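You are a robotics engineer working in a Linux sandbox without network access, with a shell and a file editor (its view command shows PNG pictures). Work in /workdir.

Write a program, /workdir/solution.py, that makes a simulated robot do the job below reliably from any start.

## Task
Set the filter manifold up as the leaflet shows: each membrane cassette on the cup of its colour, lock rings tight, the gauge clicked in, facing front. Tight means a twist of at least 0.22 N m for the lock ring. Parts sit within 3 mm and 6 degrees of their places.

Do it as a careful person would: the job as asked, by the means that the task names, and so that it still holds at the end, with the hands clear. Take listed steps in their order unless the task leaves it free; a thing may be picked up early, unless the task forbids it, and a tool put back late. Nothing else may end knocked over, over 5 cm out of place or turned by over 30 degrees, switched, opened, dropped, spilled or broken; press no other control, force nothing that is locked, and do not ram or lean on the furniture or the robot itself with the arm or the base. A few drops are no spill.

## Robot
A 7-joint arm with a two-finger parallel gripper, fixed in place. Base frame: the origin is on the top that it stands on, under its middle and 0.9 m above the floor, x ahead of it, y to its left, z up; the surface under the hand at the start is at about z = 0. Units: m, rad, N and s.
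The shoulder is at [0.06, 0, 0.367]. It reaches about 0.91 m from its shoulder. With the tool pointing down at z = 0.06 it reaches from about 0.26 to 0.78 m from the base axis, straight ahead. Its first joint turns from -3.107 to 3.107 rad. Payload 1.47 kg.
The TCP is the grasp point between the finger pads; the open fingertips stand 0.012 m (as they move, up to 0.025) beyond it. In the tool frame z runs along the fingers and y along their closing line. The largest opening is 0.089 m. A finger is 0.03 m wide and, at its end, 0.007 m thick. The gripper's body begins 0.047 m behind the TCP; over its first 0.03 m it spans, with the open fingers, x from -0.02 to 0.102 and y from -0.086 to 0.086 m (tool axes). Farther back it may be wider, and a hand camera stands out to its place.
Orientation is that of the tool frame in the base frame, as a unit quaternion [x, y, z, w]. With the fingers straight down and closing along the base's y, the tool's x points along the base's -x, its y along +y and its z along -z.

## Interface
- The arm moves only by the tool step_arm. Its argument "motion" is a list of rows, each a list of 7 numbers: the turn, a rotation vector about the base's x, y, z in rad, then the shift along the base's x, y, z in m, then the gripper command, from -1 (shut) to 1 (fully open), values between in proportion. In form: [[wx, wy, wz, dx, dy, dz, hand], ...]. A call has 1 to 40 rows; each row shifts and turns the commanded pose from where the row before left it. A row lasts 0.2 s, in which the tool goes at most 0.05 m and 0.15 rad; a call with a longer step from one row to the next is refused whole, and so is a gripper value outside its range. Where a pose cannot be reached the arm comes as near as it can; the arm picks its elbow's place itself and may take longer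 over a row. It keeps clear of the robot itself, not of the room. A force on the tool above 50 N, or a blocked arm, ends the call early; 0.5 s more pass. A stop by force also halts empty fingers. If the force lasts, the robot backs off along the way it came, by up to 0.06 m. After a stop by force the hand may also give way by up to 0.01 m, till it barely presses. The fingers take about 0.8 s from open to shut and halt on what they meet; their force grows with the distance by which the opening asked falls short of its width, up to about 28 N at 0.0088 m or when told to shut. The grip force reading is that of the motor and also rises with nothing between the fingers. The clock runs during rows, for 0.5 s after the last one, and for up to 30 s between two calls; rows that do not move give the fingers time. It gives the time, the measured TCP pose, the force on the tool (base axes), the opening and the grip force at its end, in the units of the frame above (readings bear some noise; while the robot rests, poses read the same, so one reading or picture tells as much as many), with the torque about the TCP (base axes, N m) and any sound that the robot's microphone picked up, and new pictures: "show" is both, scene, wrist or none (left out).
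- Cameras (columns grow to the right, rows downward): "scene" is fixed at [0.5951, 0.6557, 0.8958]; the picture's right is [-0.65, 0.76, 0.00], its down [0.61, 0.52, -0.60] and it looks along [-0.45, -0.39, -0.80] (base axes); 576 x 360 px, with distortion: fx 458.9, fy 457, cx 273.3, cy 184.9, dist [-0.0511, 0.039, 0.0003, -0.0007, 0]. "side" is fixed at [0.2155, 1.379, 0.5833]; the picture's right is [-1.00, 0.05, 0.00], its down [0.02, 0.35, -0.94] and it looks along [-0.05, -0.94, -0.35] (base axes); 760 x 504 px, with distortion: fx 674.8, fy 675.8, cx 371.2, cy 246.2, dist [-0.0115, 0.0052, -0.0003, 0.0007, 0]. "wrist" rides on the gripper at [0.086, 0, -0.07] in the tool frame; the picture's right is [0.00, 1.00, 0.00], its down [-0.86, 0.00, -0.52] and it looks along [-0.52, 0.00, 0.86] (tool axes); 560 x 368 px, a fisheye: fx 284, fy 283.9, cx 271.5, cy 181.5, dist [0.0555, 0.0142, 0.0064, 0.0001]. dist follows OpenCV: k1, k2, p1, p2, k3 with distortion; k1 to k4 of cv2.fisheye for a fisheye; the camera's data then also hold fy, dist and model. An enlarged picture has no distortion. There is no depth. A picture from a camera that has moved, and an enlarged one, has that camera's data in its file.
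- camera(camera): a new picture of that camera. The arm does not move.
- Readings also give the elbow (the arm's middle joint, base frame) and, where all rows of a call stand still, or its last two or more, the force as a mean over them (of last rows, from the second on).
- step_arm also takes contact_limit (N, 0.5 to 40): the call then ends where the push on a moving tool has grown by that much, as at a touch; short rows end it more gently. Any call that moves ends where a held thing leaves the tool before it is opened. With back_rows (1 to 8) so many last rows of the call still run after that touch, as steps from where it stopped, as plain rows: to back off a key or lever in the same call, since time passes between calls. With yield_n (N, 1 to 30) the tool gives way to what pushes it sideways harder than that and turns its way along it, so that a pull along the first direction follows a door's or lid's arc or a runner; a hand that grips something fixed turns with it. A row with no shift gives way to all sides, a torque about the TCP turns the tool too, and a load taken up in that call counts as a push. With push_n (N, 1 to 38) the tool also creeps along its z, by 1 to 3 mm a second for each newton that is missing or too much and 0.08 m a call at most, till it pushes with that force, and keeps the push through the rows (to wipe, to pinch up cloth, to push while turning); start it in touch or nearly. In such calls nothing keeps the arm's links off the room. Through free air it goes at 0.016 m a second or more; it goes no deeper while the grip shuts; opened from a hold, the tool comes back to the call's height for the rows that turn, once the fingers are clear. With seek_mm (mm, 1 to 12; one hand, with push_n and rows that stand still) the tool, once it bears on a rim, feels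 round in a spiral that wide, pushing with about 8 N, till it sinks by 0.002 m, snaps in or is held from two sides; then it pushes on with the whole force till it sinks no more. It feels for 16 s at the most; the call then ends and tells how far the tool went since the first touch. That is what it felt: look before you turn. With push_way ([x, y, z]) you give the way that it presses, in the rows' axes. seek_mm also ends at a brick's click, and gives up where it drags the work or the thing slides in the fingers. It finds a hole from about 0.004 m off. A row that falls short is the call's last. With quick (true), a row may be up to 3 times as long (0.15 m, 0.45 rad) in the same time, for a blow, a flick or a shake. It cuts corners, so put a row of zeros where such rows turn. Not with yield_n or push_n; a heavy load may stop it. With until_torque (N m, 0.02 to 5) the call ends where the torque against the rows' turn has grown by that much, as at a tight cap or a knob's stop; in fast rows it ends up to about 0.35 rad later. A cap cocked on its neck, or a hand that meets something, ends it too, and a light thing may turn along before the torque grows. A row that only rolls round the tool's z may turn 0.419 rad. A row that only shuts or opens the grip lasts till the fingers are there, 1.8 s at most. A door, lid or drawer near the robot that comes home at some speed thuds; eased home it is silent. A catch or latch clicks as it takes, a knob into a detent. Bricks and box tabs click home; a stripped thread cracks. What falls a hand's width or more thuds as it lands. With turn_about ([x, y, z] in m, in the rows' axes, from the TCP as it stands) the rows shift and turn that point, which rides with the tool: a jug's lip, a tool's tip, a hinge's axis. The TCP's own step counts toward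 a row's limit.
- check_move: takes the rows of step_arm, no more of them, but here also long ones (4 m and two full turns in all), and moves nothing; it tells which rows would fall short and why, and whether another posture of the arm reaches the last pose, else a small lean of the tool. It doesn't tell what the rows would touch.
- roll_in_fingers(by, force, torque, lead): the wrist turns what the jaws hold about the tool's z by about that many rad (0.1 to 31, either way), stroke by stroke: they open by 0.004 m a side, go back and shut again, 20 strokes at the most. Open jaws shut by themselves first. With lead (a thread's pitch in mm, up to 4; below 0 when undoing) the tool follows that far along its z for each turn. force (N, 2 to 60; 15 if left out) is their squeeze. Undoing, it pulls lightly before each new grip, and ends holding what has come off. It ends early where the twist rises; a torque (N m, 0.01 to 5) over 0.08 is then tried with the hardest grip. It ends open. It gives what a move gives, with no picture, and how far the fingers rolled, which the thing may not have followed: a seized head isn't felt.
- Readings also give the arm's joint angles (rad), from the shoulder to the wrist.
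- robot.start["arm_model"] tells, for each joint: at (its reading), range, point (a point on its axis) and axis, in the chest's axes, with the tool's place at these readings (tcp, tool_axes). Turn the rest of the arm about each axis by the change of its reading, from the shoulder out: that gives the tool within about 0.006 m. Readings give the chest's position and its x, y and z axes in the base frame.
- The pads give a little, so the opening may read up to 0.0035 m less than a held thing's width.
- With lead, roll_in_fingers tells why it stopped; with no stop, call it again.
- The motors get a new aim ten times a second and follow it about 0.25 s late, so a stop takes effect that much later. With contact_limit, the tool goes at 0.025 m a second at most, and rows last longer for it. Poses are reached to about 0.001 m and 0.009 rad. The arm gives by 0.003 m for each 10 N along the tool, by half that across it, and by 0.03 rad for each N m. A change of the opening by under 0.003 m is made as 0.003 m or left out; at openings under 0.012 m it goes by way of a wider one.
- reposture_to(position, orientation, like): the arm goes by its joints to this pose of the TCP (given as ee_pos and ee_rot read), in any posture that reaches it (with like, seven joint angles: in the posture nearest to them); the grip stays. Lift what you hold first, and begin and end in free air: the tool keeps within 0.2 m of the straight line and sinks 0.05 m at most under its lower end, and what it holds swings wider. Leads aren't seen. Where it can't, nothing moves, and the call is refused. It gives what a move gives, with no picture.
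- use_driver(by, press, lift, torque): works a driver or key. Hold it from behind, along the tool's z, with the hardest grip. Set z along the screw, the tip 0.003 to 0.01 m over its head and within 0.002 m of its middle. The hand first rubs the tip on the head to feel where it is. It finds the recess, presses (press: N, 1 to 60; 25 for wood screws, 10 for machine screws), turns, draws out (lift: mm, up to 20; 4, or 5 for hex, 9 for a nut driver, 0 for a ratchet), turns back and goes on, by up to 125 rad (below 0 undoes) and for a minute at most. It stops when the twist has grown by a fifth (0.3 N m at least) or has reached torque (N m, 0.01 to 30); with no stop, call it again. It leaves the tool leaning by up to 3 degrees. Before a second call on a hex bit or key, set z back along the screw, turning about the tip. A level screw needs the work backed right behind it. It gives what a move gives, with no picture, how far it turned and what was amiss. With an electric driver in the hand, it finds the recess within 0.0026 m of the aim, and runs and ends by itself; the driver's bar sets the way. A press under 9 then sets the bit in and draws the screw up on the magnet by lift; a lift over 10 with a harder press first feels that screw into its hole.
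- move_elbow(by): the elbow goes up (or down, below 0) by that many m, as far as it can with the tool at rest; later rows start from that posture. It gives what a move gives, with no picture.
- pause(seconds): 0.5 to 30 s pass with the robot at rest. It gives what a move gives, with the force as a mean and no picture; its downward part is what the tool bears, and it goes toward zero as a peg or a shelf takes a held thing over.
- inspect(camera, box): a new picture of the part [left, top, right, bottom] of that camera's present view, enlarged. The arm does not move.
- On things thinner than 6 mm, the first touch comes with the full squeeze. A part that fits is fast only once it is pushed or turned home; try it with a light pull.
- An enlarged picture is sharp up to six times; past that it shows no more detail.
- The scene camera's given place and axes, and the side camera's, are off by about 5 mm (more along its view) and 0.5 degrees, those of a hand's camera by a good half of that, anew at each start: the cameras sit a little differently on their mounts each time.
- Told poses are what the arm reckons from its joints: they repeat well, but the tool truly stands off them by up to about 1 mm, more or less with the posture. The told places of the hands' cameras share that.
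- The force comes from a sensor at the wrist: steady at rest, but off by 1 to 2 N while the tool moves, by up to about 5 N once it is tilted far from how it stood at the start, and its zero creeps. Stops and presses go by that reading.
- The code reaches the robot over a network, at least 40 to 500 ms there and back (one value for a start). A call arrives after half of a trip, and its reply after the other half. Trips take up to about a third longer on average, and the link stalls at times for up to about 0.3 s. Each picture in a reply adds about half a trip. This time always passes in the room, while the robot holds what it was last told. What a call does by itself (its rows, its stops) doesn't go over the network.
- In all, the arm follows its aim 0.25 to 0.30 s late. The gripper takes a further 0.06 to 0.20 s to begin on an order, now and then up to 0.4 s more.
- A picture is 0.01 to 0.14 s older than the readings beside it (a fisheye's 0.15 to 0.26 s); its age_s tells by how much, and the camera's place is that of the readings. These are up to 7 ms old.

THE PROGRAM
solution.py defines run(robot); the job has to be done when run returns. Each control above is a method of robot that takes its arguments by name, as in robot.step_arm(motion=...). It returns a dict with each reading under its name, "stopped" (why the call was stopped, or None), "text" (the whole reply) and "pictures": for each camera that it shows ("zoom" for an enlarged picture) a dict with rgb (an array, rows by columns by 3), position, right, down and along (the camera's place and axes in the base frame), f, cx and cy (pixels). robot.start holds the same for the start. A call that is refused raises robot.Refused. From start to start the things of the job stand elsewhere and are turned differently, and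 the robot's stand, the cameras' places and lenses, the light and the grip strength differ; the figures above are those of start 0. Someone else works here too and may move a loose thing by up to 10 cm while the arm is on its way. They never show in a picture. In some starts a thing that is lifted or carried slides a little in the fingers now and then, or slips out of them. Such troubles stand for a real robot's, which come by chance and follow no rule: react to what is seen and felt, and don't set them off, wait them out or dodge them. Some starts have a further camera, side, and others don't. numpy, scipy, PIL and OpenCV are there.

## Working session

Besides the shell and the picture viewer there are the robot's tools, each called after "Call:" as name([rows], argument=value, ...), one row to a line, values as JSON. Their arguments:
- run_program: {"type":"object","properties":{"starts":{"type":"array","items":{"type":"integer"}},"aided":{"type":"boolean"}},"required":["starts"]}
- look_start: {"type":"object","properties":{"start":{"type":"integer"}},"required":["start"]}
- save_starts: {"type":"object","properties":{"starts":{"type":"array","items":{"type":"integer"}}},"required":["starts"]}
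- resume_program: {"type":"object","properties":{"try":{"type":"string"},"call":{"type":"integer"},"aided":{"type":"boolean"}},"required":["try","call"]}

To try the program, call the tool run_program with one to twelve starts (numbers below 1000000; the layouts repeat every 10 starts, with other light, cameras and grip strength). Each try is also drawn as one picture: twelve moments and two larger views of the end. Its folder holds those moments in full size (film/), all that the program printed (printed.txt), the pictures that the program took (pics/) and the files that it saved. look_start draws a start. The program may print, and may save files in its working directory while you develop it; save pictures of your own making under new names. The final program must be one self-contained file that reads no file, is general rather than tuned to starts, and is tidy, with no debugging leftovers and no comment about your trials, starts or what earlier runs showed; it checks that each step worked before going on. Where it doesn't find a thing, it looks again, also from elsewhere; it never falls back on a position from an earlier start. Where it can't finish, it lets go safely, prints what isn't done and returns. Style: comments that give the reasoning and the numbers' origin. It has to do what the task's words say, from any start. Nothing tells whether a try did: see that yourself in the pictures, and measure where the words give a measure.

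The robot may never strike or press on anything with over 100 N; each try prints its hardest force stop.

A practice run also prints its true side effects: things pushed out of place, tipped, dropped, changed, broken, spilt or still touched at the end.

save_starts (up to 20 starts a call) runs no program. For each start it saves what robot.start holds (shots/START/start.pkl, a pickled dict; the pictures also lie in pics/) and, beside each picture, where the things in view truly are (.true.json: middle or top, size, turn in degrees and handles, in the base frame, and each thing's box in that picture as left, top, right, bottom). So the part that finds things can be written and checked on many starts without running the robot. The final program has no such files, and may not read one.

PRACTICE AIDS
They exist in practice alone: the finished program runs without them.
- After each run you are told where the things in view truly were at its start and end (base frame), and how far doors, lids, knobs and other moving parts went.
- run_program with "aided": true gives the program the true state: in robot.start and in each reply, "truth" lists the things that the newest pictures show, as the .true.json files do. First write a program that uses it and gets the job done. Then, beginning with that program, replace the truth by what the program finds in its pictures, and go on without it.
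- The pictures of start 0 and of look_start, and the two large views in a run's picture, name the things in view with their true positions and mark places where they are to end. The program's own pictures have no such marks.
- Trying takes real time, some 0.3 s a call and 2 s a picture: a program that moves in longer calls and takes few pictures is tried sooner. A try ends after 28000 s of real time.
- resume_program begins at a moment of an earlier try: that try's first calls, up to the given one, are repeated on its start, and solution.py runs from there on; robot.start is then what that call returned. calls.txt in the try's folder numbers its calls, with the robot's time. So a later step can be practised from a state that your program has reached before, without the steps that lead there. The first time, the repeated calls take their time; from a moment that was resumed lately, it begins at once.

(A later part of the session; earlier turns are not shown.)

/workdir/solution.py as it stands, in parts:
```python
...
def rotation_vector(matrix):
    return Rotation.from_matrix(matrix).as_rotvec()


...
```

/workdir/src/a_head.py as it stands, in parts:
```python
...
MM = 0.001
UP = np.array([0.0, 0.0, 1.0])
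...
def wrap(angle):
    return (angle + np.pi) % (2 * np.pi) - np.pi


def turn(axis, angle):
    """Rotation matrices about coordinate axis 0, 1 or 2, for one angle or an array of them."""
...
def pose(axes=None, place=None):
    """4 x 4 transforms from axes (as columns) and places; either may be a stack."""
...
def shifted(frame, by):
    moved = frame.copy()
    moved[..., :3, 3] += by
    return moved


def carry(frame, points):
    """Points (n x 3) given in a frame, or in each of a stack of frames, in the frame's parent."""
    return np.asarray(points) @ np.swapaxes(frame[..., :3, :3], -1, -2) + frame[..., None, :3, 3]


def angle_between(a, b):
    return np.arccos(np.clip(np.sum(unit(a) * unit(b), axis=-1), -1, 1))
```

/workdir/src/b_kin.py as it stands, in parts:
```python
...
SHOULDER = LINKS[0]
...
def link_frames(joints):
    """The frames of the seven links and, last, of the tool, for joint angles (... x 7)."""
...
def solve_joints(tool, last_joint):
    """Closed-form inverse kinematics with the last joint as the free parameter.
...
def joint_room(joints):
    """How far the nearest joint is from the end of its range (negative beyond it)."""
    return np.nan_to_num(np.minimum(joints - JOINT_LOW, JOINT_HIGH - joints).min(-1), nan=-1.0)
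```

View /workdir/dev/v.png

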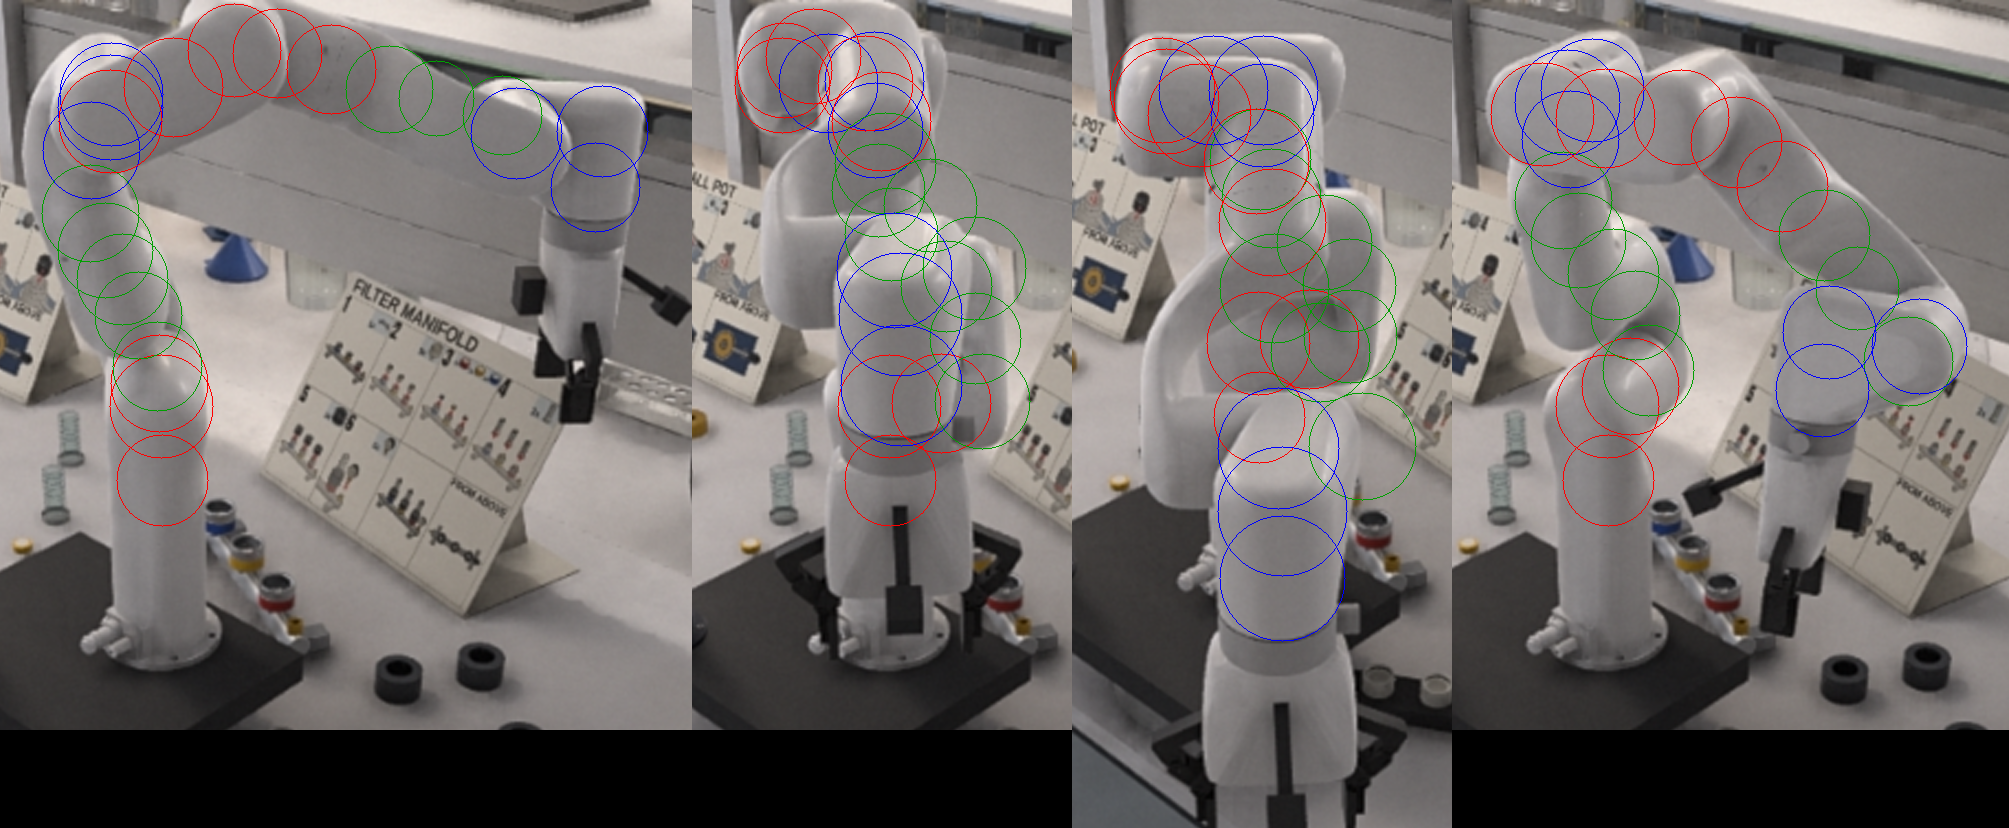

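```bash
cd /workdir
cat > src/c_body.py <<'E'


# ---------------------------------------------------------------------------------------------
# Room to move.  The robot is a set of balls (x, y, z, radius), everything else boxes and drums.
# The sizes are from the robot's description and from measuring it in the fixed cameras' pictures.
# ---------------------------------------------------------------------------------------------
FULL_OPENING = 0.0888
PAD_HALF_WIDTH, PAD_LENGTH, PAD_THICKNESS = 15 * MM, 38 * MM, 7 * MM
ARM_BALLS = [np.array(link) * MM for link in (
    [(0, 0, -80, 46), (0, 0, 0, 50), (0, -45, 0, 48)],
    [(0, -80, 0, 44), (0, -75, 55, 44), (0, -45, 100, 44), (0, -10, 140, 44), (0, 0, 195, 44)],
    [(15, 0, -45, 44), (52, 10, 0, 44), (52, -40, 0, 44)],
    [(0, -75, 0, 42), (-40, -70, 40, 40), (-77, -50, 80, 40), (-77, 0, 100, 40), (-77, 0, 165, 39)],
    [(0, 0, -120, 39), (0, 25, -70, 38), (0, 45, 0, 38)],
    [(0, 0, 0, 40), (-76, 0, -5, 41), (-76, 0, 50, 40)])]


@dataclass(eq=False)
class Solid:
    """A box with these half sizes, or a drum (radius, half height), to be kept `margin` clear."""
    frame: np.ndarray
    half: tuple
    margin: float = 2 * MM

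    def distance(self, points):
        p = np.abs((points - self.frame[:3, 3]) @ self.frame[:3, :3])
        x, y, z = p[..., 0], p[..., 1], p[..., 2]
        over = [a - b for a, b in zip((np.hypot(x, y), z) if len(self.half) == 2 else (x, y, z), self.half)]
        outside = np.sqrt(sum(np.maximum(o, 0) ** 2 for o in over))
        return outside + np.minimum(np.maximum.reduce(over), 0) - self.margin


def box(frame, low, high, margin=2 * MM):
    low, high = np.array(low, float), np.array(high, float)
    return Solid(frame @ pose(place=(low + high) / 2), tuple((high - low) / 2), margin)


def drum(frame, radius, low, high, margin=2 * MM):
    return Solid(frame @ pose(place=[0, 0, (low + high) / 2]), (radius, (high - low) / 2), margin)


# The robot's own controller stays about 1 cm from its stand: plate, foot, flange, column and mast.
STAND = [box(pose(), (-0.14, -0.125, 0.064), (0.135, 0.215, 0.10), 9 * MM),
         drum(pose(), 0.11, 0, 0.064, 9 * MM),
         drum(pose(place=[0.06, 0, 0]), 0.063, 0.10, 0.112, 9 * MM),
         drum(pose(place=[0.06, 0, 0]), 0.047, 0.10, 0.30, 9 * MM),
         drum(pose(place=[-0.11, 0.175, 0]), 0.03, 0.10, 0.55, 15 * MM),
         drum(pose(place=[-0.11, 0.175, 0]), 0.08, 0.55, 0.85, 15 * MM)]
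BENCH = box(pose(), (-3, -3, -1), (3, 3, 0), 1 * MM)


def fingertip(opening):
    """How far the fingertips stand beyond the TCP: they swing on 55 mm links, from 12 to 25 mm."""
    return np.sqrt(0.055 ** 2 - (opening / 2 - 0.009) ** 2) - 0.030


def hand_balls(opening):
    """The gripper and its camera in the tool frame.  Corners that matter are balls of radius 0."""
    y, z = opening / 2 / MM, fingertip(opening) / MM
    finger = [(x, y + 3.5, z - back, 3.5) for x in (-11.5, -4, 4, 11.5) for back in (3.5, 14, 24, 34.5)]
    finger += [(x, y + out, z, 0) for x in (-15, 15) for out in (0, 7)]
    finger += [(0, y + 7, z - back, 7) for back in (16, 28, 40)]
    finger += [(0, y + 10 + 9 * k, z - 44 - 10 * k, 9) for k in range(4)]
    finger += [(0, y / 2 + 36, z / 2 - 84, 10)]
    body = [(x, y, -57, 10) for x in (-12, 0, 12) for y in range(-42, 43, 14)]
    body += [(0, y, -78, 26) for y in (-27, 0, 27)] + [(0, y, -105, 33) for y in (-19, 19)]
    body += [(0, 0, -135, 41), (0, 0, -170, 40), (-40, 0, -92, 15), (-40, 0, -110, 15)]
    body += [(-55, y, z, 0) for y in (-18, 18) for z in (-80, -122)]
    camera = [(x, y, z, 0) for x, z in ((75, -76), (97, -63), (110, -85), (88, -98)) for y in (-13, 13)]
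    camera += [(92.5, 0, -81, 14), (50, 0, -130, 7), (65, 0, -115, 7), (78, 0, -102, 7)]
    return np.r_[finger, np.array(finger) * [1, -1, 1, 1], body, camera] * MM


def gap(centres, radii, solids, far=0.06):
    """The least distance of each set of balls (... x n x 3) from the solids, counted up to `far`."""
    least = np.full(centres.shape[:-2], far)
    middle = centres.mean(-2)
    spread = np.linalg.norm(centres - middle[..., None, :], axis=-1).max(-1) + radii.max()
    for solid in solids:
        near = solid.distance(middle) - spread < least
        if near.any():
            least[near] = np.minimum(least[near], (solid.distance(centres[near]) - radii).min(-1))
    return least


def hand_gap(tools, balls, solids):
    return gap(carry(tools, balls[:, :3]), balls[:, 3], solids)


def arm_gap(joints, balls, solids):
    """The least distance of the arm from the solids and from itself; `balls` ride on the tool."""
    frames = link_frames(joints)
    large = balls[(balls[:, 3] >= 9 * MM) & (balls[:, 2] > -0.15) & (balls[:, 3] != 10 * MM)]
    links = [(carry(frame, b[:, :3]), b[:, 3]) for frame, b in zip(frames[:6] + frames[7:], ARM_BALLS + [large])]

    def joined(*numbers):
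        return (np.concatenate([links[i][0] for i in numbers], -2), np.concatenate([links[i][1] for i in numbers]))

    least = gap(*joined(2, 3, 4, 5), solids)
    for (a, ra), (b, rb) in ((joined(0, 1), joined(4, 5, 6)), (joined(3, 4), joined(6))):
        apart = np.linalg.norm(a[..., :, None, :] - b[..., None, :, :], axis=-1) - ra[:, None] - rb
        least = np.minimum(least, apart.min((-1, -2)) - 6 * MM)
    return least


def crowding(distance, roomy):
    """A cost that is 0 from `roomy` on, 1 at a touch and infinite beyond it."""
    return np.where(distance < 0, np.inf, (1 - np.minimum(distance / roomy, 1)) ** 2)


def postures(tools, balls, solids, now, keep=3):
    """The best postures for a short straight move through `tools`, as (cost, joints at each).

    The wrist is tried all round the tool's axis.  Near the stand only a wrist that is turned
    sideways or inward reaches; elsewhere the plain posture with the elbow up is the cheapest.
    """
    outward = (tools[0, :3, 3] - SHOULDER) @ tools[0, :3, :3]
    plain = -np.arctan2(outward[1], outward[0])
    last = wrap(plain + np.radians(np.arange(0, 360, 10)))
    joints = solve_joints(tools[:, None], last).reshape(len(tools), -1, 7)
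    room = joint_room(joints).min(0)
    travel = np.abs(np.diff(joints, axis=0)).max((0, 2), initial=0)
    usable = (room > 0.03) & (np.nan_to_num(travel, nan=9) < 0.5)
    joints, room, travel = joints[:, usable], room[usable], travel[usable]
    q = joints[0]
    elbow = link_frames(q)[3]
    cost = (1.2 * np.abs(elbow[:, 2, 1]) + 0.15 * np.abs(q[:, 2]) + 0.15 * np.abs(q[:, 4]) + travel
            + crowding(room, 0.25) + 0.08 * np.abs(q - now).max(-1) + 3 * (elbow[:, 2, 0] > 0))
    order = np.argsort(cost)[:40]
    if len(order):
        cost = cost[order] + 2 * crowding(arm_gap(joints[:, order], balls, solids).min(0), 0.03)
        return [(cost[i], joints[:, order[i]]) for i in np.argsort(cost)[:keep] if np.isfinite(cost[i])]
    return []


def nearest_posture(tool, joints):
    """The posture for `tool` that is most like `joints`, or None."""
    found = solve_joints(tool, joints[6] + np.linspace(-0.6, 0.6, 25)).reshape(-1, 7)
    found = found[joint_room(found) > 0.02]
    return found[np.argmin(np.linalg.norm(found - joints, axis=1))] if len(found) else None


def route(start, goal, balls, solids, floor):
    """Waypoints between two postures, joined by straight moves in joint space; None if there are none.

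    It is the shortest way through a small graph: both ends, the same raised, and plain postures
    over the bench.  Away from its ends the hand keeps 25 mm from everything and above `floor`.
    """
    nodes = [start, goal]
    ends = link_frames(np.array(nodes))[-1]
    for joints, tool in zip((start, goal), ends):
        for rise in (0.04, 0.08, 0.14, 0.22):
            joints = nearest_posture(shifted(tool, rise * UP), joints)
            if joints is None:
                break
            nodes.append(joints)
    bearings = np.arctan2(ends[:, 1, 3], ends[:, 0, 3] - SHOULDER[0])
    for bearing, joints in zip(bearings, (start, goal)):
        nodes += [np.array([bearing, -0.3, 0, bend, 0, np.pi + 0.3 - bend, joints[6]]) for bend in (2.2, 2.5)]
        nodes.append(np.array([bearing, -0.45, 0, 2.3, *joints[4:]]))
        nodes.append(np.array([joints[0], *(0.5 * joints[1:2]), joints[2], 2.2, *joints[4:]]))

    def room(joints):
        tools = link_frames(joints)[-1]
        lowest = (carry(tools, balls[:, :3])[..., 2] - balls[:, 3]).min(-1)
        return np.minimum(hand_gap(tools, balls, solids), arm_gap(joints, balls, solids)), lowest, tools[:, :3, 3]

    end_room, end_low, _ = room(np.array([start, goal]))

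    def clear(a, b):
        free, lowest, places = room(np.linspace(a, b, int(np.abs(b - a).max() / 0.035) + 2))
        away = np.linalg.norm(places[:, None] - ends[:, :3, 3], axis=-1)
        aside = np.linalg.norm(places[:, None, :2] - ends[:, :2, 3], axis=-1)
        needed = np.minimum(0.025, (np.minimum(end_room, 0.01) - 3 * MM + 0.1 * away).min(1))
        return np.all(free >= needed) and np.all(lowest >= np.minimum(floor, (end_low - 0.01 + aside).min(1)))

    queue, done = [(0.0, 0.0, [0])], set()
    while queue:
        _, length, path = heapq.heappop(queue)
        here = path[-1]
        if here in done or (len(path) > 1 and not clear(nodes[path[-2]], nodes[here])):
            continue
        if here == 1:
            return [nodes[i] for i in path[1:]]
        done.add(here)
        for i in set(range(len(nodes))) - done:
            so_far = length + np.abs(nodes[i] - nodes[here]).max() + 0.3
            heapq.heappush(queue, (so_far + np.abs(goal - nodes[i]).max(), so_far, path + [i]))
    return None
E
cat > dev/t.py <<'E'
import pickle,glob,json,sys,time
exec(''.join(open(f).read() for f in ('src/a_head.py','src/b_kin.py','src/c_body.py')))
np.set_printoptions(precision=3,suppress=True,linewidth=200)
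print([fingertip(w) for w in(0,.02,.032,.052,.06,.0888)])
def tool(p,yaw,tilt): return pose(turn(2,yaw)@turn(1,np.pi+tilt),p)
B=hand_balls(.045)
for x in (.169,.19,.22,.25,.3,.6,.75,.88):
  for yaw in (np.pi,np.pi/2,0):
    o=[]
    for tilt in (-.8,-.6,-.3,0,.3,.6,.8):
        T=np.array([tool([x,0,z],yaw,tilt) for z in (.105,.08,.055)])
        h=hand_gap(T,B,STAND+[BENCH]).min(); t=time.time(); P=postures(T,B,STAND+[BENCH],np.zeros(7))
        o.append('%4d/%s'%(h*1000,'%.1f,%4.1f'%(P[0][0],P[0][1][0][4]) if P else '   --   '))
    print(x,round(yaw,1),' '.join(o),'%.3f'%(time.time()-t))
print(postures(np.array([tool([.4,0,.1],np.pi,0)]),B,STAND,np.zeros(7)))
E
python3 dev/t.py
```

```text
[np.float64(0.024258639865002145), np.float64(0.024990908339470076), np.float64(0.024552726787943423), np.float64(0.02230678732248808), np.float64(0.02083306010855534), np.float64(0.012093229859444145)]
0.169 3.1   -2/0.3, 0.0    0/1.1, 2.9    3/1.3,-2.9   -1/   --     -37/   --     -82/   --     -84/   --    0.004
0.169 1.6  -34/1.9,-0.0  -29/1.6, 2.7  -25/1.0,-2.7  -25/   --     -25/1.1, 2.7  -29/3.7, 2.6  -34/2.1,-1.2 0.006
0.169 0  -84/   --     -82/   --     -66/   --     -53/   --     -25/1.4,-2.9    0/1.1,-2.9   -2/1.2,-0.4 0.006
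0.19 3.1   18/0.3, 0.0   20/1.1, 2.9   24/1.2,-2.9   17/   --     -16/   --     -61/   --     -87/   --    0.003
0.19 1.6  -22/1.7, 0.3  -21/1.4,-2.9  -14/0.9,-2.6  -13/   --     -14/0.9, 2.6  -21/1.4, 2.9  -22/3.4,-0.3 0.010
0.19 0  -87/   --     -61/   --     -52/   --     -32/   --      -4/1.2,-2.9   20/1.1,-2.9   18/1.1, 0.4 0.007
0.22 3.1   26/0.3, 0.0   26/0.3, 0.0   27/1.1,-2.9   30/   --       8/   --     -31/   --     -57/   --    0.004
0.22 1.6    7/0.7, 0.7    7/1.0,-2.7    7/0.8,-2.6    8/   --       7/0.8, 2.6    7/0.8, 2.4    7/1.1,-0.7 0.009
0.22 0  -57/   --     -32/   --     -28/   --      -4/   --      25/1.1, 2.9   26/1.1,-2.8   26/1.1, 0.4 0.006
0.25 3.1   26/0.3, 0.0   26/0.3, 0.0   27/1.1,-2.8   30/1.4,-2.9   27/   --      -1/   --     -27/   --    0.003
0.25 1.6   26/0.8, 0.7   26/1.0,-2.7   27/0.8,-2.6   30/1.4, 2.9   27/0.8, 2.6   26/0.7, 2.4   26/0.8, 2.5 0.008
0.25 0  -29/   --     -28/   --     -17/   --      16/1.4, 2.9   27/1.1, 2.8   26/1.1, 0.4   26/1.0, 0.4 0.007
0.3 3.1   26/0.3, 0.0   26/0.3, 0.0   27/0.3, 0.0   30/1.1,-2.8   27/1.5, 2.2   26/7.5,-2.8   22/   --    0.001
0.3 1.6   26/0.8, 0.7   26/0.8,-2.5   27/0.7,-2.5   30/1.1,-2.8   27/0.7, 2.5   26/0.7, 2.3   26/0.7, 2.3 0.006
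0.3 0   18/   --      17/7.5,-2.8   25/1.5, 2.2   30/1.1,-2.8   27/1.1, 2.8   26/1.0,-0.4   26/1.0, 0.4 0.006
0.6 3.1   26/   --      26/0.2, 0.0   27/0.2, 0.0   30/0.2, 0.0   27/0.3, 0.0   26/0.3,-0.0   26/0.3, 0.0 0.006
0.6 1.6   26/0.4, 0.9   26/0.5, 0.8   27/0.4, 0.5   30/0.2, 0.0   27/0.4,-0.5   26/0.5,-0.8   26/0.4,-0.9 0.004
0.6 0   26/0.7, 0.2   26/0.6, 0.3   27/0.5, 0.5   30/0.8,-0.5   27/1.1, 0.6   26/1.3,-0.4   26/   --    0.002
0.75 3.1   26/   --      26/   --      27/   --      30/0.1, 0.0   27/0.2, 0.0   26/0.2, 0.0   26/0.2,-0.0 0.006
0.75 1.6   26/   --      26/0.4, 0.5   27/0.3, 0.4   30/0.2, 0.0   27/0.4,-0.4   26/0.5,-0.5   26/   --    0.002
0.75 0   26/0.5, 0.3   26/0.4,-0.4   27/0.8, 0.6   30/1.3,-0.4   27/   --      26/   --      26/   --    0.001
0.88 3.1   26/   --      26/   --      27/   --      30/   --      27/   --      26/0.2, 0.0   26/0.2,-0.0 0.003
0.88 1.6   26/   --      26/   --      27/   --      30/   --      27/   --      26/   --      26/   --    0.002
0.88 0   26/0.4,-0.4   26/1.0, 0.7   27/   --      30/   --      27/   --      26/   --      26/   --    0.002
[(np.float64(0.21729141203092886), array([[ 0.   ,  0.126, -0.   ,  2.716,  0.   ,  0.3  ,  0.   ]])), (np.float64(0.4175734416938267), array([[-0.566,  0.148,  0.515,  2.711, -0.241,  0.31 ,  0.175]])), (np.float64(0.41757344169382676), array([[ 0.566,  0.148, -0.515,  2.711,  0.241,  0.31 , -0.175]]))]
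```

```bash
cd /workdir; python3 - <<'E'
import re
s=open('src/c_body.py').read()
s=s.replace("""    elbow = link_frames(q)[3]
    cost = (1.2 * np.abs(elbow[:, 2, 1]) + 0.15 * np.abs(q[:, 2]) + 0.15 * np.abs(q[:, 4]) + travel
            + crowding(room, 0.25) + 0.08 * np.abs(q - now).max(-1) + 3 * (elbow[:, 2, 0] > 0))
""","""    frames = link_frames(q)
    swivel = angle_between(frames[3][:, :3, 1], np.cross(UP, frames[4][:, :3, 3] - SHOULDER))
    cost = (swivel + 0.15 * np.abs(q[:, 2]) + 0.15 * np.abs(q[:, 4]) + travel + crowding(room, 0.25)
            + 0.08 * np.abs(q - now).max(-1))
""")
open('src/c_body.py','w').write(s)
E
cat >> dev/t.py <<'E'
T=np.array([tool([.22,0,z],np.pi,0) for z in (.105,.08,.055)])
last=wrap(np.radians(np.arange(0,360,10))); J=solve_joints(T[:,None],last).reshape(3,-1,7); ok=joint_room(J).min(0)>0
for j in J[:,ok].transpose(1,0,2)[::2]: print(j[0],np.abs(np.diff(j,axis=0)).max().round(2),arm_gap(j,B,STAND))
E
python3 dev/t.py | tail -n 42
```

```text
[np.float64(0.024258639865002145), np.float64(0.024990908339470076), np.float64(0.024552726787943423), np.float64(0.02230678732248808), np.float64(0.02083306010855534), np.float64(0.012093229859444145)]
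0.169 3.1   -2/0.3, 0.0    0/1.1, 2.9    3/1.2,-2.9   -1/   --     -37/   --     -82/   --     -84/   --    0.004
0.169 1.6  -34/1.0,-2.4  -29/1.1,-2.5  -25/1.0,-2.7  -25/   --     -25/1.1, 2.7  -29/0.7, 2.6  -34/0.8, 2.6 0.006
0.169 0  -84/   --     -82/   --     -66/   --     -53/   --     -25/1.4,-2.9    0/1.1,-2.9   -2/1.1,-0.4 0.006
0.19 3.1   18/0.3, 0.0   20/1.1,-2.9   24/1.2,-2.9   17/   --     -16/   --     -61/   --     -87/   --    0.003
0.19 1.6  -22/1.0,-2.4  -21/1.1,-2.3  -14/0.9,-2.6  -13/   --     -14/0.9, 2.6  -21/0.8, 2.6  -22/0.7, 2.6 0.006
0.19 0  -87/   --     -61/   --     -52/   --     -32/   --      -4/1.2,-2.9   20/1.1,-2.9   18/1.1, 0.4 0.006
0.22 3.1   26/0.3, 0.0   26/0.3, 0.0   27/1.1,-2.9   30/   --       8/   --     -31/   --     -57/   --    0.004
0.22 1.6    7/0.7, 0.7    7/1.0,-2.7    7/0.8,-2.6    8/   --       7/0.8, 2.6    7/0.8, 2.4    7/0.7, 2.6 0.009
0.22 0  -57/   --     -32/   --     -28/   --      -4/   --      25/1.1, 2.9   26/1.1,-2.8   26/1.0, 0.4 0.008
0.25 3.1   26/0.3, 0.0   26/0.3, 0.0   27/1.1, 2.8   30/1.4, 2.9   27/   --      -1/   --     -27/   --    0.003
0.25 1.6   26/0.7, 0.7   26/1.0,-2.7   27/0.8,-2.6   30/1.4,-2.9   27/0.8, 2.6   26/0.7, 2.4   26/0.7, 2.4 0.006
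0.25 0  -29/   --     -28/   --     -17/   --      16/1.4, 2.9   27/1.1, 2.8   26/1.1, 0.4   26/1.0, 0.4 0.006
0.3 3.1   26/0.3, 0.0   26/0.3, 0.0   27/0.3, 0.0   30/1.1,-2.8   27/1.5, 2.2   26/4.5,-2.8   22/   --    0.001
0.3 1.6   26/0.8, 0.7   26/0.8,-2.5   27/0.7,-2.5   30/1.1,-2.8   27/0.7, 2.5   26/0.7, 2.3   26/0.7, 2.3 0.006
0.3 0   18/   --      17/4.5,-2.8   25/1.5, 2.2   30/1.1,-2.8   27/1.0,-2.8   26/1.0,-0.4   26/0.9, 0.4 0.007
0.6 3.1   26/   --      26/0.2, 0.0   27/0.2, 0.0   30/0.2, 0.0   27/0.3, 0.0   26/0.3,-0.0   26/0.3, 0.0 0.006
0.6 1.6   26/0.4, 0.9   26/0.5, 0.8   27/0.4, 0.5   30/0.2, 0.0   27/0.4,-0.5   26/0.5,-0.8   26/0.4,-0.9 0.004
0.6 0   26/0.7, 0.2   26/0.5, 0.3   27/0.5,-0.5   30/0.8, 0.5   27/1.0, 0.6   26/1.3,-0.4   26/   --    0.002
0.75 3.1   26/   --      26/   --      27/   --      30/0.1, 0.0   27/0.2, 0.0   26/0.2, 0.0   26/0.2,-0.0 0.010
0.75 1.6   26/   --      26/0.4, 0.5   27/0.3, 0.4   30/0.2, 0.0   27/0.3,-0.4   26/0.5,-0.5   26/   --    0.003
0.75 0   26/0.5, 0.3   26/0.4, 0.4   27/0.7, 0.6   30/1.2,-0.4   27/   --      26/   --      26/   --    0.003
0.88 3.1   26/   --      26/   --      27/   --      30/   --      27/   --      26/0.2, 0.0   26/0.2,-0.0 0.003
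0.88 1.6   26/   --      26/   --      27/   --      30/   --      27/   --      26/   --      26/   --    0.001
0.88 0   26/0.4,-0.4   26/0.9, 0.7   27/   --      30/   --      27/   --      26/   --      26/   --    0.001
[(np.float64(0.21729141203092875), array([[ 0.   ,  0.126, -0.   ,  2.716,  0.   ,  0.3  ,  0.   ]])), (np.float64(0.40330268090360333), array([[-0.566,  0.148,  0.515,  2.711, -0.241,  0.31 ,  0.175]])), (np.float64(0.40330268090360333), array([[ 0.566,  0.148, -0.515,  2.711,  0.241,  0.31 , -0.175]]))]
[ 1.36   0.636 -1.708  3.011 -1.876 -0.665  1.571] 1.68 [-0.017 -0.017  0.044]
[ 1.387  0.438 -1.74   2.972 -2.062 -0.493  1.745] 1.29 [-0.008 -0.004  0.057]
[-1.747 -0.329  1.415  2.937 -2.218 -0.412  1.92 ] 5.26 [0.057 0.057 0.057]
[-1.756 -0.256  1.458  2.905 -2.362 -0.365  2.094] 5.46 [0.057 0.057 0.057]
[-1.784 -0.199  1.527  2.878 -2.499 -0.336  2.269] 5.64 [0.057 0.057 0.057]
[ 1.223  0.113 -1.383  2.837 -2.761 -0.304  2.618] 0.91 [-0.001  0.057  0.057]
[ 0.728  0.051 -0.782  2.816 -3.016 -0.292  2.967] 0.63 [0.032 0.057 0.057]
[-1.065  0.079  1.173  2.824  2.889 -0.296 -2.793] 0.86 [0.057 0.057 0.057]
[-1.308  0.153  1.519  2.855  2.632 -0.317 -2.443] 0.88 [0.057 0.057 0.057]
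[ 1.784 -0.199 -1.527  2.878  2.499 -0.336 -2.269] 5.64 [-0.007  0.05   0.057]
[ 1.756 -0.256 -1.458  2.905  2.362 -0.365 -2.094] 5.46 [-0.008  0.04   0.057]
[ 1.747 -0.329 -1.415  2.937  2.218 -0.412 -1.92 ] 5.26 [-0.008  0.029  0.057]
[-1.36   0.636  1.708  3.011  1.876 -0.665 -1.571] 1.68 [0.057 0.057 0.052]
```

```bash
cd /workdir; cat >> src/b_kin.py <<'E'


def follow(joints, tool):
    """Postures that reach `tool` from nearby ones with the least joint motion; NaN where none does."""
    for _ in range(7):
        frames = np.stack(link_frames(joints), -3)
        hand = frames[..., 7, :3, :]
        axes = np.stack([frames[..., i, :3, 2 - i % 2] for i in range(7)], -2)
        rates = np.concatenate([np.cross(axes, hand[..., None, :, 3] - frames[..., :7, :3, 3]), 0.3 * axes], -1)
        twist = np.cross(hand[..., :3], tool[..., :3, :3], axis=-2).sum(-1) / 2
        miss = np.concatenate([tool[..., :3, 3] - hand[..., 3], 0.3 * twist], -1)
        step = rates @ np.linalg.solve(np.swapaxes(rates, -1, -2) @ rates + 2e-5 * np.eye(6), miss[..., None])
        joints = joints + np.clip(step[..., 0], -0.3, 0.3)
    return np.where(np.linalg.norm(miss, axis=-1, keepdims=True) < 0.3 * MM, joints, np.nan)
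E
python3 - <<'E'
s=open('src/c_body.py').read()
a=s.index('def postures'); b=s.index('def route')
s=s[:a]+'''def postures(tools, balls, solids, now, keep=3):
    """The best postures for a short straight move through `tools`, as (cost, joints at each).

    The wrist is tried all round the tool's axis.  Near the stand only a wrist that is turned
    sideways or inward reaches; elsewhere the plain posture with the elbow up is the cheapest.
    """
    outward = (tools[-1, :3, 3] - SHOULDER) @ tools[-1, :3, :3]
    q = solve_joints(tools[-1], np.radians(np.arange(0, 360, 8)) - np.arctan2(outward[1], outward[0])).reshape(-1, 7)
    q = q[joint_room(q) > 0.03]
    frames = link_frames(q)
    swivel = angle_between(frames[3][:, :3, 1], np.cross(UP, frames[4][:, :3, 3] - SHOULDER))
    cost = swivel + 0.15 * np.abs(q[:, 2]) + 0.15 * np.abs(q[:, 4]) + 0.08 * np.abs(q - now).max(-1)
    order = np.argsort(cost + crowding(joint_room(q), 0.25))[:30]
    if not len(order):
        return []
    path = [q[order]]
    for tool in tools[-2::-1]:
        path.insert(0, follow(np.nan_to_num(path[0]), tool))
    path = np.array(path)
    cost = cost[order] + crowding(joint_room(path).min(0) - 0.02, 0.25)
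    path = np.nan_to_num(path)
    cost += np.abs(np.diff(path, axis=0)).max((0, 2), initial=0)
    cost += 2 * crowding(arm_gap(path, balls, solids).min(0), 0.03)
    return [(cost[i], path[:, i]) for i in np.argsort(cost)[:keep] if np.isfinite(cost[i])]


'''+s[b:]
s=s.replace("""            joints = nearest_posture(shifted(tool, rise * UP), joints)
            if joints is None:
                break""","""            joints = follow(joints, shifted(tool, rise * UP))
            if joint_room(joints) < 0.02:
                break""")
s=s.replace("np.array([joints[0], *(0.5 * joints[1:2]), joints[2], 2.2, *joints[4:]])","np.array([joints[0], joints[1] / 2, joints[2], 2.2, *joints[4:]])")
open('src/c_body.py','w').write(s)
E
python3 dev/t.py | head -n 26
```

```text
[np.float64(0.024258639865002145), np.float64(0.024990908339470076), np.float64(0.024552726787943423), np.float64(0.02230678732248808), np.float64(0.02083306010855534), np.float64(0.012093229859444145)]
0.169 3.1   -2/0.3, 0.0    0/0.5,-0.0    3/1.1,-2.8   -1/   --     -37/   --     -82/   --     -84/   --    0.010
0.169 1.6  -34/0.9,-2.4  -29/1.0,-2.4  -25/1.1,-2.7  -25/   --     -25/1.0, 2.6  -29/0.7, 2.6  -34/0.7, 2.6 0.012
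0.169 0  -84/   --     -82/   --     -66/   --     -53/   --     -25/1.2,-2.8    0/1.1,-2.8   -2/1.2,-0.5 0.010
0.19 3.1   18/0.3, 0.0   20/0.4, 0.0   24/1.1,-2.8   17/2.7, 2.0  -16/   --     -61/   --     -87/   --    0.011
0.19 1.6  -22/0.9, 0.7  -21/1.0,-2.3  -14/1.0,-2.7  -13/2.7, 2.0  -14/0.9, 2.6  -21/0.7, 2.5  -22/0.7, 2.5 0.011
0.19 0  -87/   --     -61/   --     -52/   --     -32/2.7, 2.0   -4/1.1, 2.8   20/1.1,-2.8   18/1.1, 0.3 0.013
0.22 3.1   26/0.3, 0.0   26/0.3, 0.0   27/1.0,-0.0   30/1.5, 2.8    8/   --     -31/   --     -57/   --    0.011
0.22 1.6    7/0.6, 0.8    7/1.1,-2.1    7/1.0,-2.7    8/1.5, 2.8    7/0.9, 2.5    7/0.7, 2.4    7/0.7, 2.5 0.011
0.22 0  -57/   --     -32/   --     -28/   --      -4/1.5, 2.8   25/1.0,-2.8   26/1.1,-2.8   26/1.0, 0.3 0.013
0.25 3.1   26/0.3, 0.0   26/0.3, 0.0   27/0.5,-0.0   30/1.1,-2.8   27/2.7,-2.6   -1/   --     -27/   --    0.011
0.25 1.6   26/0.5, 0.8   26/0.9, 0.9   27/0.9,-2.6   30/1.1, 2.8   27/0.8, 2.4   26/0.7, 2.4   26/0.7, 2.5 0.010
0.25 0  -29/   --     -28/   --     -17/2.7,-2.6   16/1.1,-2.8   27/1.0, 2.8   26/1.2, 0.5   26/1.0, 0.4 0.012
0.3 3.1   26/0.3, 0.0   26/0.3, 0.0   27/0.3, 0.0   30/0.9,-0.0   27/1.7,-2.7   26/4.6,-2.8   22/   --    0.011
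0.3 1.6   26/0.5, 0.9   26/0.7, 0.9   27/0.8,-2.6   30/0.9, 0.0   27/0.7, 2.5   26/0.6, 2.4   26/0.7, 2.3 0.011
0.3 0   18/   --      17/4.6,-2.8   25/1.7,-2.7   30/0.9,-2.8   27/1.1,-2.8   26/1.0,-0.4   26/1.0, 0.4 0.010
0.6 3.1   26/   --      26/0.2, 0.0   27/0.2, 0.0   30/0.2, 0.0   27/0.2, 0.0   26/0.3,-0.0   26/0.3, 0.0 0.011
0.6 1.6   26/0.4, 0.9   26/0.4, 0.6   27/0.4, 0.4   30/0.2, 0.0   27/0.4,-0.4   26/0.5,-0.6   26/0.5,-0.9 0.009
0.6 0   26/0.8,-0.2   26/0.6,-0.4   27/0.4, 0.5   30/0.8,-0.6   27/1.0,-0.4   26/1.3,-0.6   26/   --    0.001
0.75 3.1   26/   --      26/   --      27/   --      30/0.1, 0.0   27/0.2, 0.0   26/0.2, 0.0   26/0.2,-0.0 0.010
0.75 1.6   26/   --      26/0.5, 0.4   27/0.2, 0.3   30/0.2, 0.0   27/0.3,-0.3   26/0.5,-0.4   26/   --    0.001
0.75 0   26/0.6, 0.3   26/0.4, 0.5   27/0.8,-0.4   30/1.2,-0.7   27/   --      26/   --      26/   --    0.002
0.88 3.1   26/   --      26/   --      27/   --      30/   --      27/   --      26/0.2, 0.0   26/0.2,-0.0 0.009
0.88 1.6   26/   --      26/   --      27/   --      30/   --      27/   --      26/   --      26/   --    0.001
0.88 0   26/0.5,-0.5   26/0.9,-0.6   27/   --      30/   --      27/   --      26/   --      26/   --    0.002
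[(np.float64(0.21729141203092875), array([[ 0.   ,  0.126, -0.   ,  2.716,  0.   ,  0.3  ,  0.   ]])), (np.float64(0.3677451569483212), array([[-0.466,  0.14 ,  0.426,  2.713, -0.193,  0.306,  0.14 ]])), (np.float64(0.36774515694832166), array([[ 0.466,  0.14 , -0.426,  2.713,  0.193,  0.306, -0.14 ]]))]
```

```bash
cd /workdir; cat > src/d_arm.py <<'E'


# ---------------------------------------------------------------------------------------------
# The arm.
# ---------------------------------------------------------------------------------------------
class Arm:
    """Moves in absolute poses.  The robot's rows are relative, so the commanded pose is tracked."""

    def __init__(self, robot):
        self.robot = robot
        self.state = robot.start
        self.aim = self.tool
        self.opening = FULL_OPENING
        self.sounds = []

    @property
    def tool(self):
        return pose(Rotation.from_quat(self.state["ee_rot"]).as_matrix(), self.state["ee_pos"])

    @property
    def joints(self):
        return np.array(self.state["joint angles"])

    @property
    def width(self):
        return self.state["grip_width"]

    @property
    def force(self):
        return np.array(self.state.get("mean force", self.state["wrist_force"]))

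    def note(self, reply):
        self.state = reply
        if reply.get("heard"):
            self.sounds.append(str(reply["heard"]))
        if reply["stopped"]:
            self.aim = self.tool
        return not reply["stopped"]

    def rows(self, start, end, step, step_angle=0.14):
        shift, spin = end[:3, 3] - start[:3, 3], rotation_vector(end[:3, :3] @ start[:3, :3].T)
        count = int(max(1, np.ceil(np.linalg.norm(shift) / step), np.ceil(np.linalg.norm(spin) / step_angle)))
        return [np.r_[spin / count, shift / count, 2 * self.opening / FULL_OPENING - 1].tolist()] * count

    def run(self, rows, end, **limits):
        """Send rows that end at the pose `end`; False if the robot stopped on the way."""
        self.aim = end
        return all(self.note(self.robot.step_arm(motion=rows[i:i + 40], **limits)) for i in range(0, len(rows), 40))

    def move(self, target, step=0.02, rest=0, **limits):
        rows = self.rows(self.aim, target, step) + self.rows(target, target, step) * rest
        return self.run(rows, target, **limits)

    def shift(self, by, **options):
        return self.move(shifted(self.aim, by), **options)

    def settle(self, target):
        """Poses are reached only to about 1 mm: add what is missing, till 0.3 mm and 0.25 degrees."""
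        for _ in range(4):
            miss = target[:3, 3] - self.tool[:3, 3]
            twist = target[:3, :3] @ self.tool[:3, :3].T
            if np.linalg.norm(miss) < 0.3 * MM and np.linalg.norm(rotation_vector(twist)) < 0.0045:
                break
            if not self.move(pose(twist @ self.aim[:3, :3], self.aim[:3, 3] + miss), rest=1, contact_limit=10):
                return False
        return True

    def grip(self, opening):
        self.opening = float(np.clip(opening, 0, FULL_OPENING))
        self.move(self.aim)

    def reaches(self, target):
        """Whether the controller can go straight to `target` from the present posture."""
        row = self.rows(self.aim, target, np.inf, np.inf)
        return "fall short" not in self.robot.check_move(motion=row)["text"]

    def repose(self, joints):
        tool = link_frames(joints)[-1]
        try:
            reply = self.robot.reposture_to(position=tool[:3, 3].tolist(), like=joints.tolist(),
                                            orientation=Rotation.from_matrix(tool[:3, :3]).as_quat().tolist())
        except self.robot.Refused:
            return False
        self.aim = tool
        return self.note(reply)

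    def travel(self, goal, balls, solids, floor):
        """Go to a posture round the solids; False if there is no way or the robot stopped.

        The controller does not see the room, so it is only given legs that are short enough
        to leave it no choice of its own.
        """
        waypoints = route(self.joints, goal, balls, solids, floor)
        for waypoint in waypoints or []:
            start = self.joints
            legs = int(np.ceil((np.abs(waypoint - start) / [1.2, 0.8, 1.2, 0.8, 1.6, 1.2, 6.2]).max() + 1e-6))
            if not all(self.repose(q) for q in np.linspace(start, waypoint, legs + 1)[1:]):
                return False
        return waypoints is not None
E
cat > dev/exp.sh <<'E'
#!/bin/bash
# usage: exp.sh "a b c d" < experiment
cd /workdir; : > solution.py; for p in $1; do cat src/${p}_*.py >> solution.py; done
cat >> solution.py <<'X'

import pickle, time
np.set_printoptions(precision=4,suppress=True,linewidth=200)
X
cat >> solution.py
E
chmod +x dev/exp.sh; dev/exp.sh "a b c d" <<'E'
def run(robot):
    arm=Arm(robot); out=[]
    arm.shift([0,0,max(0,.33-arm.tool[2,3])],step=.04)
    B=hand_balls(FULL_OPENING); S=STAND+[box(pose(),(-3,-3,-1),(3,3,.265))]
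    L=[(b,.33,np.pi) for b in (-80,-40,0,40,80)]+[(b,.36,.2) for b in (90,54,18,-18,-54,-90)]
    for b,r,spin in L:
        b=np.radians(b); T=pose(turn(2,b+spin)@turn(1,np.pi),[.06+r*np.cos(b),r*np.sin(b),.31])
        P=postures(T[None],B,STAND,arm.joints)
        t=time.time(); ok=arm.travel(P[0][1][0],B,STAND,.285); print(ok,arm.joints,arm.state['time_s'],round(time.time()-t,2))
        p=robot.camera(camera='wrist')['pictures']['wrist']; p['tool']=arm.tool; p['width']=arm.width; out.append(p)
    r=robot.check_move(motion=[[0,0,0,-.05,.3,-.25,1]]); print({k:v for k,v in r.items() if k!='pictures'})
    pickle.dump(out,open('survey.pkl','wb'))
E
```

```text
(no output)
```

Call:
run_program(starts=[0,1,2])

```text
start 0: the program ran to its end; ended at 40 s after 28 calls; force stops 0; side effects: none; picture: runs/020_start0/film.png
truly, at the start (base frame, m): filter manifold middle [0.26, 0.082, 0.038], turned -92.0 degrees; filter support middle [0.133, -0.146, 0.023], turned -107.0 degrees; blue membrane cassette middle [0.114, 0.269, 0.006], turned -69.0 degrees; filter funnel middle [0.233, 0.321, 0.038], turned -81.0 degrees; filter support middle [0.115, -0.203, 0.023], turned -107.0 degrees; yellow membrane cassette middle [0.088, 0.449, 0.006], turned -60.0 degrees; filter funnel middle [0.295, 0.318, 0.038], turned -108.0 degrees; filter support middle [0.098, -0.26, 0.023], turned -107.0 degrees; red membrane cassette middle [0.163, 0.292, 0.006], turned -80.0 degrees; filter funnel middle [0.164, 0.486, 0.038], turned -94.0 degrees; lock ring middle [0.226, -0.141, 0.016], turned -69.0 degrees; lock ring middle [0.326, -0.18, 0.016], turned -124.0 degrees; lock ring middle [0.233, -0.27, 0.016], turned -58.0 degrees; vacuum gauge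 middle [0.08, -0.318, 0.04], turned -107.0 degrees; ball pot middle [0.207, 0.632, 0.018], turned -82.0 degrees; lock nut middle [0.31, 0.68, 0.011], turned -90.0 degrees
truly, at the end (base frame, m): filter manifold middle [0.26, 0.082, 0.038], turned -92.0 degrees; filter support middle [0.133, -0.146, 0.023], turned -107.0 degrees; blue membrane cassette middle [0.114, 0.269, 0.006], turned -69.0 degrees; filter funnel middle [0.233, 0.321, 0.038], turned -81.0 degrees; filter support middle [0.115, -0.203, 0.023], turned -107.0 degrees; yellow membrane cassette middle [0.088, 0.449, 0.006], turned -60.0 degrees; filter funnel middle [0.295, 0.318, 0.038], turned -108.0 degrees; filter support middle [0.098, -0.26, 0.023], turned -107.0 degrees; red membrane cassette middle [0.163, 0.292, 0.006], turned -80.0 degrees; filter funnel middle [0.164, 0.486, 0.038], turned -94.0 degrees; lock ring middle [0.226, -0.141, 0.016], turned -69.0 degrees; lock ring middle [0.326, -0.18, 0.016], turned -124.0 degrees; lock ring middle [0.233, -0.27, 0.016], turned -58.0 degrees; vacuum gauge middle [0.08, -0.318, 0.04], turned -107.0 degrees; stem holder middle [0.106, -0.232, 0.01], turned -107.0 degrees
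True [-1.698 -0.48   0.274  2.531  0.145  1.082 -0.129] 10.7 6.68
True [-0.37  -0.487 -0.298  2.531 -0.155  1.082  0.134] 14.5 2.56
True [ 0.01  -0.463 -0.012  2.531 -0.003  1.075  0.   ] 17.1 1.7
True [ 0.7   -0.459 -0.003  2.529 -0.003  1.077  0.   ] 20.0 1.66
True [ 1.356 -0.463  0.037  2.532  0.016  1.075 -0.016] 22.2 1.23
True [ 1.482 -0.356  0.084  2.447  0.031  1.049  2.916] 26.8 2.72
True [ 0.489 -0.386  0.415  2.44   0.175  1.065  2.793] 29.4 1.81
True [-0.117 -0.384  0.4    2.442  0.166  1.063  2.8  ] 32.2 1.62
True [-0.735 -0.382  0.386  2.44   0.161  1.065  2.8  ] 34.4 1.39
True [-1.351 -0.377  0.374  2.438  0.161  1.066  2.805] 36.4 1.24
True [-1.951 -0.379  0.351  2.445  0.148  1.054  2.813] 39.3 2.01
{'stopped': None, 'text': "would fall short: row 1 (row 1: the arm would meet the robot's body; short by 0.175 m and 0.0 rad; no clear posture reaches the last pose from here)", 'would fall short': "row 1 (row 1: the arm would meet the robot's body; short by 0.175 m and 0.0 rad; no clear posture reaches the last pose from here)"}

start 1: the program ran to its end; ended at 34 s after 28 calls; force stops 0; side effects: none; picture: runs/020_start1/film.png
truly, at the start (base frame, m): filter manifold middle [0.291, 0.098, 0.038], turned -115.0 degrees; filter support middle [0.081, -0.153, 0.023], turned -60.0 degrees; blue membrane cassette middle [0.125, 0.249, 0.006], turned -86.0 degrees; filter funnel middle [0.317, 0.324, 0.038], turned -77.0 degrees; filter support middle [0.112, -0.205, 0.023], turned -60.0 degrees; yellow membrane cassette middle [0.164, 0.363, 0.006], turned -94.0 degrees; filter funnel middle [0.243, 0.39, 0.038], turned -67.0 degrees; filter support middle [0.142, -0.256, 0.023], turned -60.0 degrees; red membrane cassette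 middle [0.079, 0.284, 0.006], turned -56.0 degrees; filter funnel middle [0.359, 0.493, 0.038], turned -115.0 degrees; lock ring middle [0.266, -0.159, 0.016], turned -102.0 degrees; lock ring middle [0.348, -0.21, 0.016], turned -67.0 degrees; lock ring middle [0.261, -0.322, 0.016], turned -107.0 degrees; vacuum gauge middle [0.173, -0.308, 0.04], turned -60.0 degrees; filter manifold leaflet middle [0.565, 0.055, 0.133], turned -102.0 degrees
truly, at the end (base frame, m): filter manifold middle [0.291, 0.098, 0.038], turned -115.0 degrees; filter support middle [0.081, -0.153, 0.023], turned -60.0 degrees; blue membrane cassette middle [0.125, 0.249, 0.006], turned -86.0 degrees; filter funnel middle [0.317, 0.324, 0.038], turned -77.0 degrees; filter support middle [0.112, -0.205, 0.023], turned -60.0 degrees; yellow membrane cassette middle [0.164, 0.363, 0.006], turned -94.0 degrees; filter funnel middle [0.243, 0.39, 0.038], turned -67.0 degrees; filter support middle [0.142, -0.256, 0.023], turned -60.0 degrees; red membrane cassette middle [0.079, 0.284, 0.006], turned -56.0 degrees; filter funnel middle [0.359, 0.493, 0.038], turned -115.0 degrees; lock ring middle [0.266, -0.159, 0.016], turned -102.0 degrees; lock ring middle [0.348, -0.21, 0.016], turned -67.0 degrees; lock ring middle [0.261, -0.322, 0.016], turned -107.0 degrees; vacuum gauge middle [0.173, -0.308, 0.04], turned -60.0 degrees; stem holder middle [0.127, -0.231, 0.01], turned -60.0 degrees
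True [-1.695 -0.483  0.269  2.534  0.145  1.077 -0.127] 8.1 5.21
True [-0.36  -0.487 -0.309  2.532 -0.161  1.084  0.136] 11.5 2.77
True [ 0.019 -0.463 -0.021  2.532 -0.009  1.072  0.005] 13.8 1.57
True [ 0.703 -0.461 -0.005  2.531 -0.003  1.072  0.003] 16.3 1.66
True [ 1.36  -0.464  0.033  2.534  0.017  1.072 -0.016] 18.1 1.09
True [ 1.489 -0.353  0.073  2.443  0.03   1.051  2.916] 22.6 2.76
True [ 0.487 -0.386  0.422  2.44   0.176  1.063  2.794] 25.6 2.01
True [-0.124 -0.382  0.403  2.438  0.169  1.065  2.796] 27.3 1.19
True [-0.735 -0.377  0.386  2.438  0.161  1.065  2.806] 29.0 1.24
True [-1.339 -0.377  0.367  2.442  0.15   1.061  2.817] 31.5 1.78
True [-1.957 -0.375  0.354  2.442  0.152  1.061  2.812] 33.2 1.16
{'stopped': None, 'text': "would fall short: row 1 (row 1: the arm would meet the robot's body; short by 0.177 m and 0.0 rad; no clear posture reaches the last pose from here)", 'would fall short': "row 1 (row 1: the arm would meet the robot's body; short by 0.177 m and 0.0 rad; no clear posture reaches the last pose from here)"}

start 2: the program ran to its end; ended at 36 s after 28 calls; force stops 0; side effects: none; picture: runs/020_start2/film.png
truly, at the start (base frame, m): filter manifold middle [0.472, -0.157, 0.038], turned -24.0 degrees; filter support middle [0.566, -0.394, 0.023], turned -26.0 degrees; blue membrane cassette middle [0.318, 0.112, 0.006], turned -36.0 degrees; filter funnel middle [0.355, 0.039, 0.038], turned -72.0 degrees; filter support middle [0.62, -0.42, 0.023], turned -26.0 degrees; yellow membrane cassette middle [0.201, 0.027, 0.006], turned -34.0 degrees; filter funnel middle [0.302, 0.186, 0.038], turned -53.0 degrees; filter support middle [0.673, -0.447, 0.023], turned -26.0 degrees; red membrane cassette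 middle [0.2, -0.067, 0.006], turned -8.0 degrees; filter funnel middle [0.195, 0.191, 0.038], turned -49.0 degrees; lock ring middle [0.728, -0.179, 0.016], turned -57.0 degrees; lock ring middle [0.691, -0.264, 0.016], turned -57.0 degrees; lock ring middle [0.837, -0.268, 0.016], turned -56.0 degrees; vacuum gauge middle [0.727, -0.473, 0.04], turned -26.0 degrees; filter manifold leaflet middle [0.63, 0.102, 0.133], turned -38.0 degrees
truly, at the end (base frame, m): filter manifold middle [0.472, -0.157, 0.038], turned -24.0 degrees; filter support middle [0.566, -0.394, 0.023], turned -26.0 degrees; blue membrane cassette middle [0.318, 0.112, 0.006], turned -36.0 degrees; filter funnel middle [0.355, 0.039, 0.038], turned -72.0 degrees; filter support middle [0.62, -0.42, 0.023], turned -26.0 degrees; yellow membrane cassette middle [0.201, 0.027, 0.006], turned -34.0 degrees; filter funnel middle [0.302, 0.186, 0.038], turned -53.0 degrees; filter support middle [0.673, -0.447, 0.023], turned -26.0 degrees; red membrane cassette middle [0.2, -0.067, 0.006], turned -8.0 degrees; filter funnel middle [0.195, 0.191, 0.038], turned -49.0 degrees; lock ring middle [0.728, -0.179, 0.016], turned -57.0 degrees; lock ring middle [0.691, -0.264, 0.016], turned -57.0 degrees; lock ring middle [0.837, -0.268, 0.016], turned -56.0 degrees; vacuum gauge middle [0.727, -0.473, 0.04], turned -26.0 degrees
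True [-1.695 -0.483  0.272  2.534  0.143  1.079 -0.124] 8.3 6.04
True [-0.363 -0.485 -0.305  2.529 -0.157  1.086  0.14 ] 12.0 3.39
True [ 0.016 -0.468 -0.019  2.536 -0.007  1.068  0.003] 14.4 1.86
True [ 0.707 -0.466 -0.003  2.536 -0.009  1.072  0.009] 16.5 1.19
True [ 1.358 -0.466  0.035  2.536  0.019  1.07  -0.021] 18.5 1.3
True [ 1.485 -0.354  0.08   2.447  0.03   1.044  2.916] 23.8 2.77
True [ 0.49  -0.386  0.415  2.44   0.175  1.063  2.793] 26.2 1.5
True [-0.122 -0.384  0.405  2.438  0.166  1.068  2.801] 28.9 1.56
True [-0.73  -0.382  0.379  2.443  0.166  1.059  2.801] 30.9 1.15
True [-1.339 -0.38   0.368  2.442  0.152  1.059  2.815] 33.6 1.57
True [-1.953 -0.377  0.349  2.443  0.148  1.061  2.815] 35.5 1.49
{'stopped': None, 'text': "would fall short: row 1 (row 1: the arm would meet the robot's body; short by 0.177 m and 0.0 rad; no clear posture reaches the last pose from here)", 'would fall short': "row 1 (row 1: the arm would meet the robot's body; short by 0.177 m and 0.0 rad; no clear posture reaches the last pose from here)"}
```

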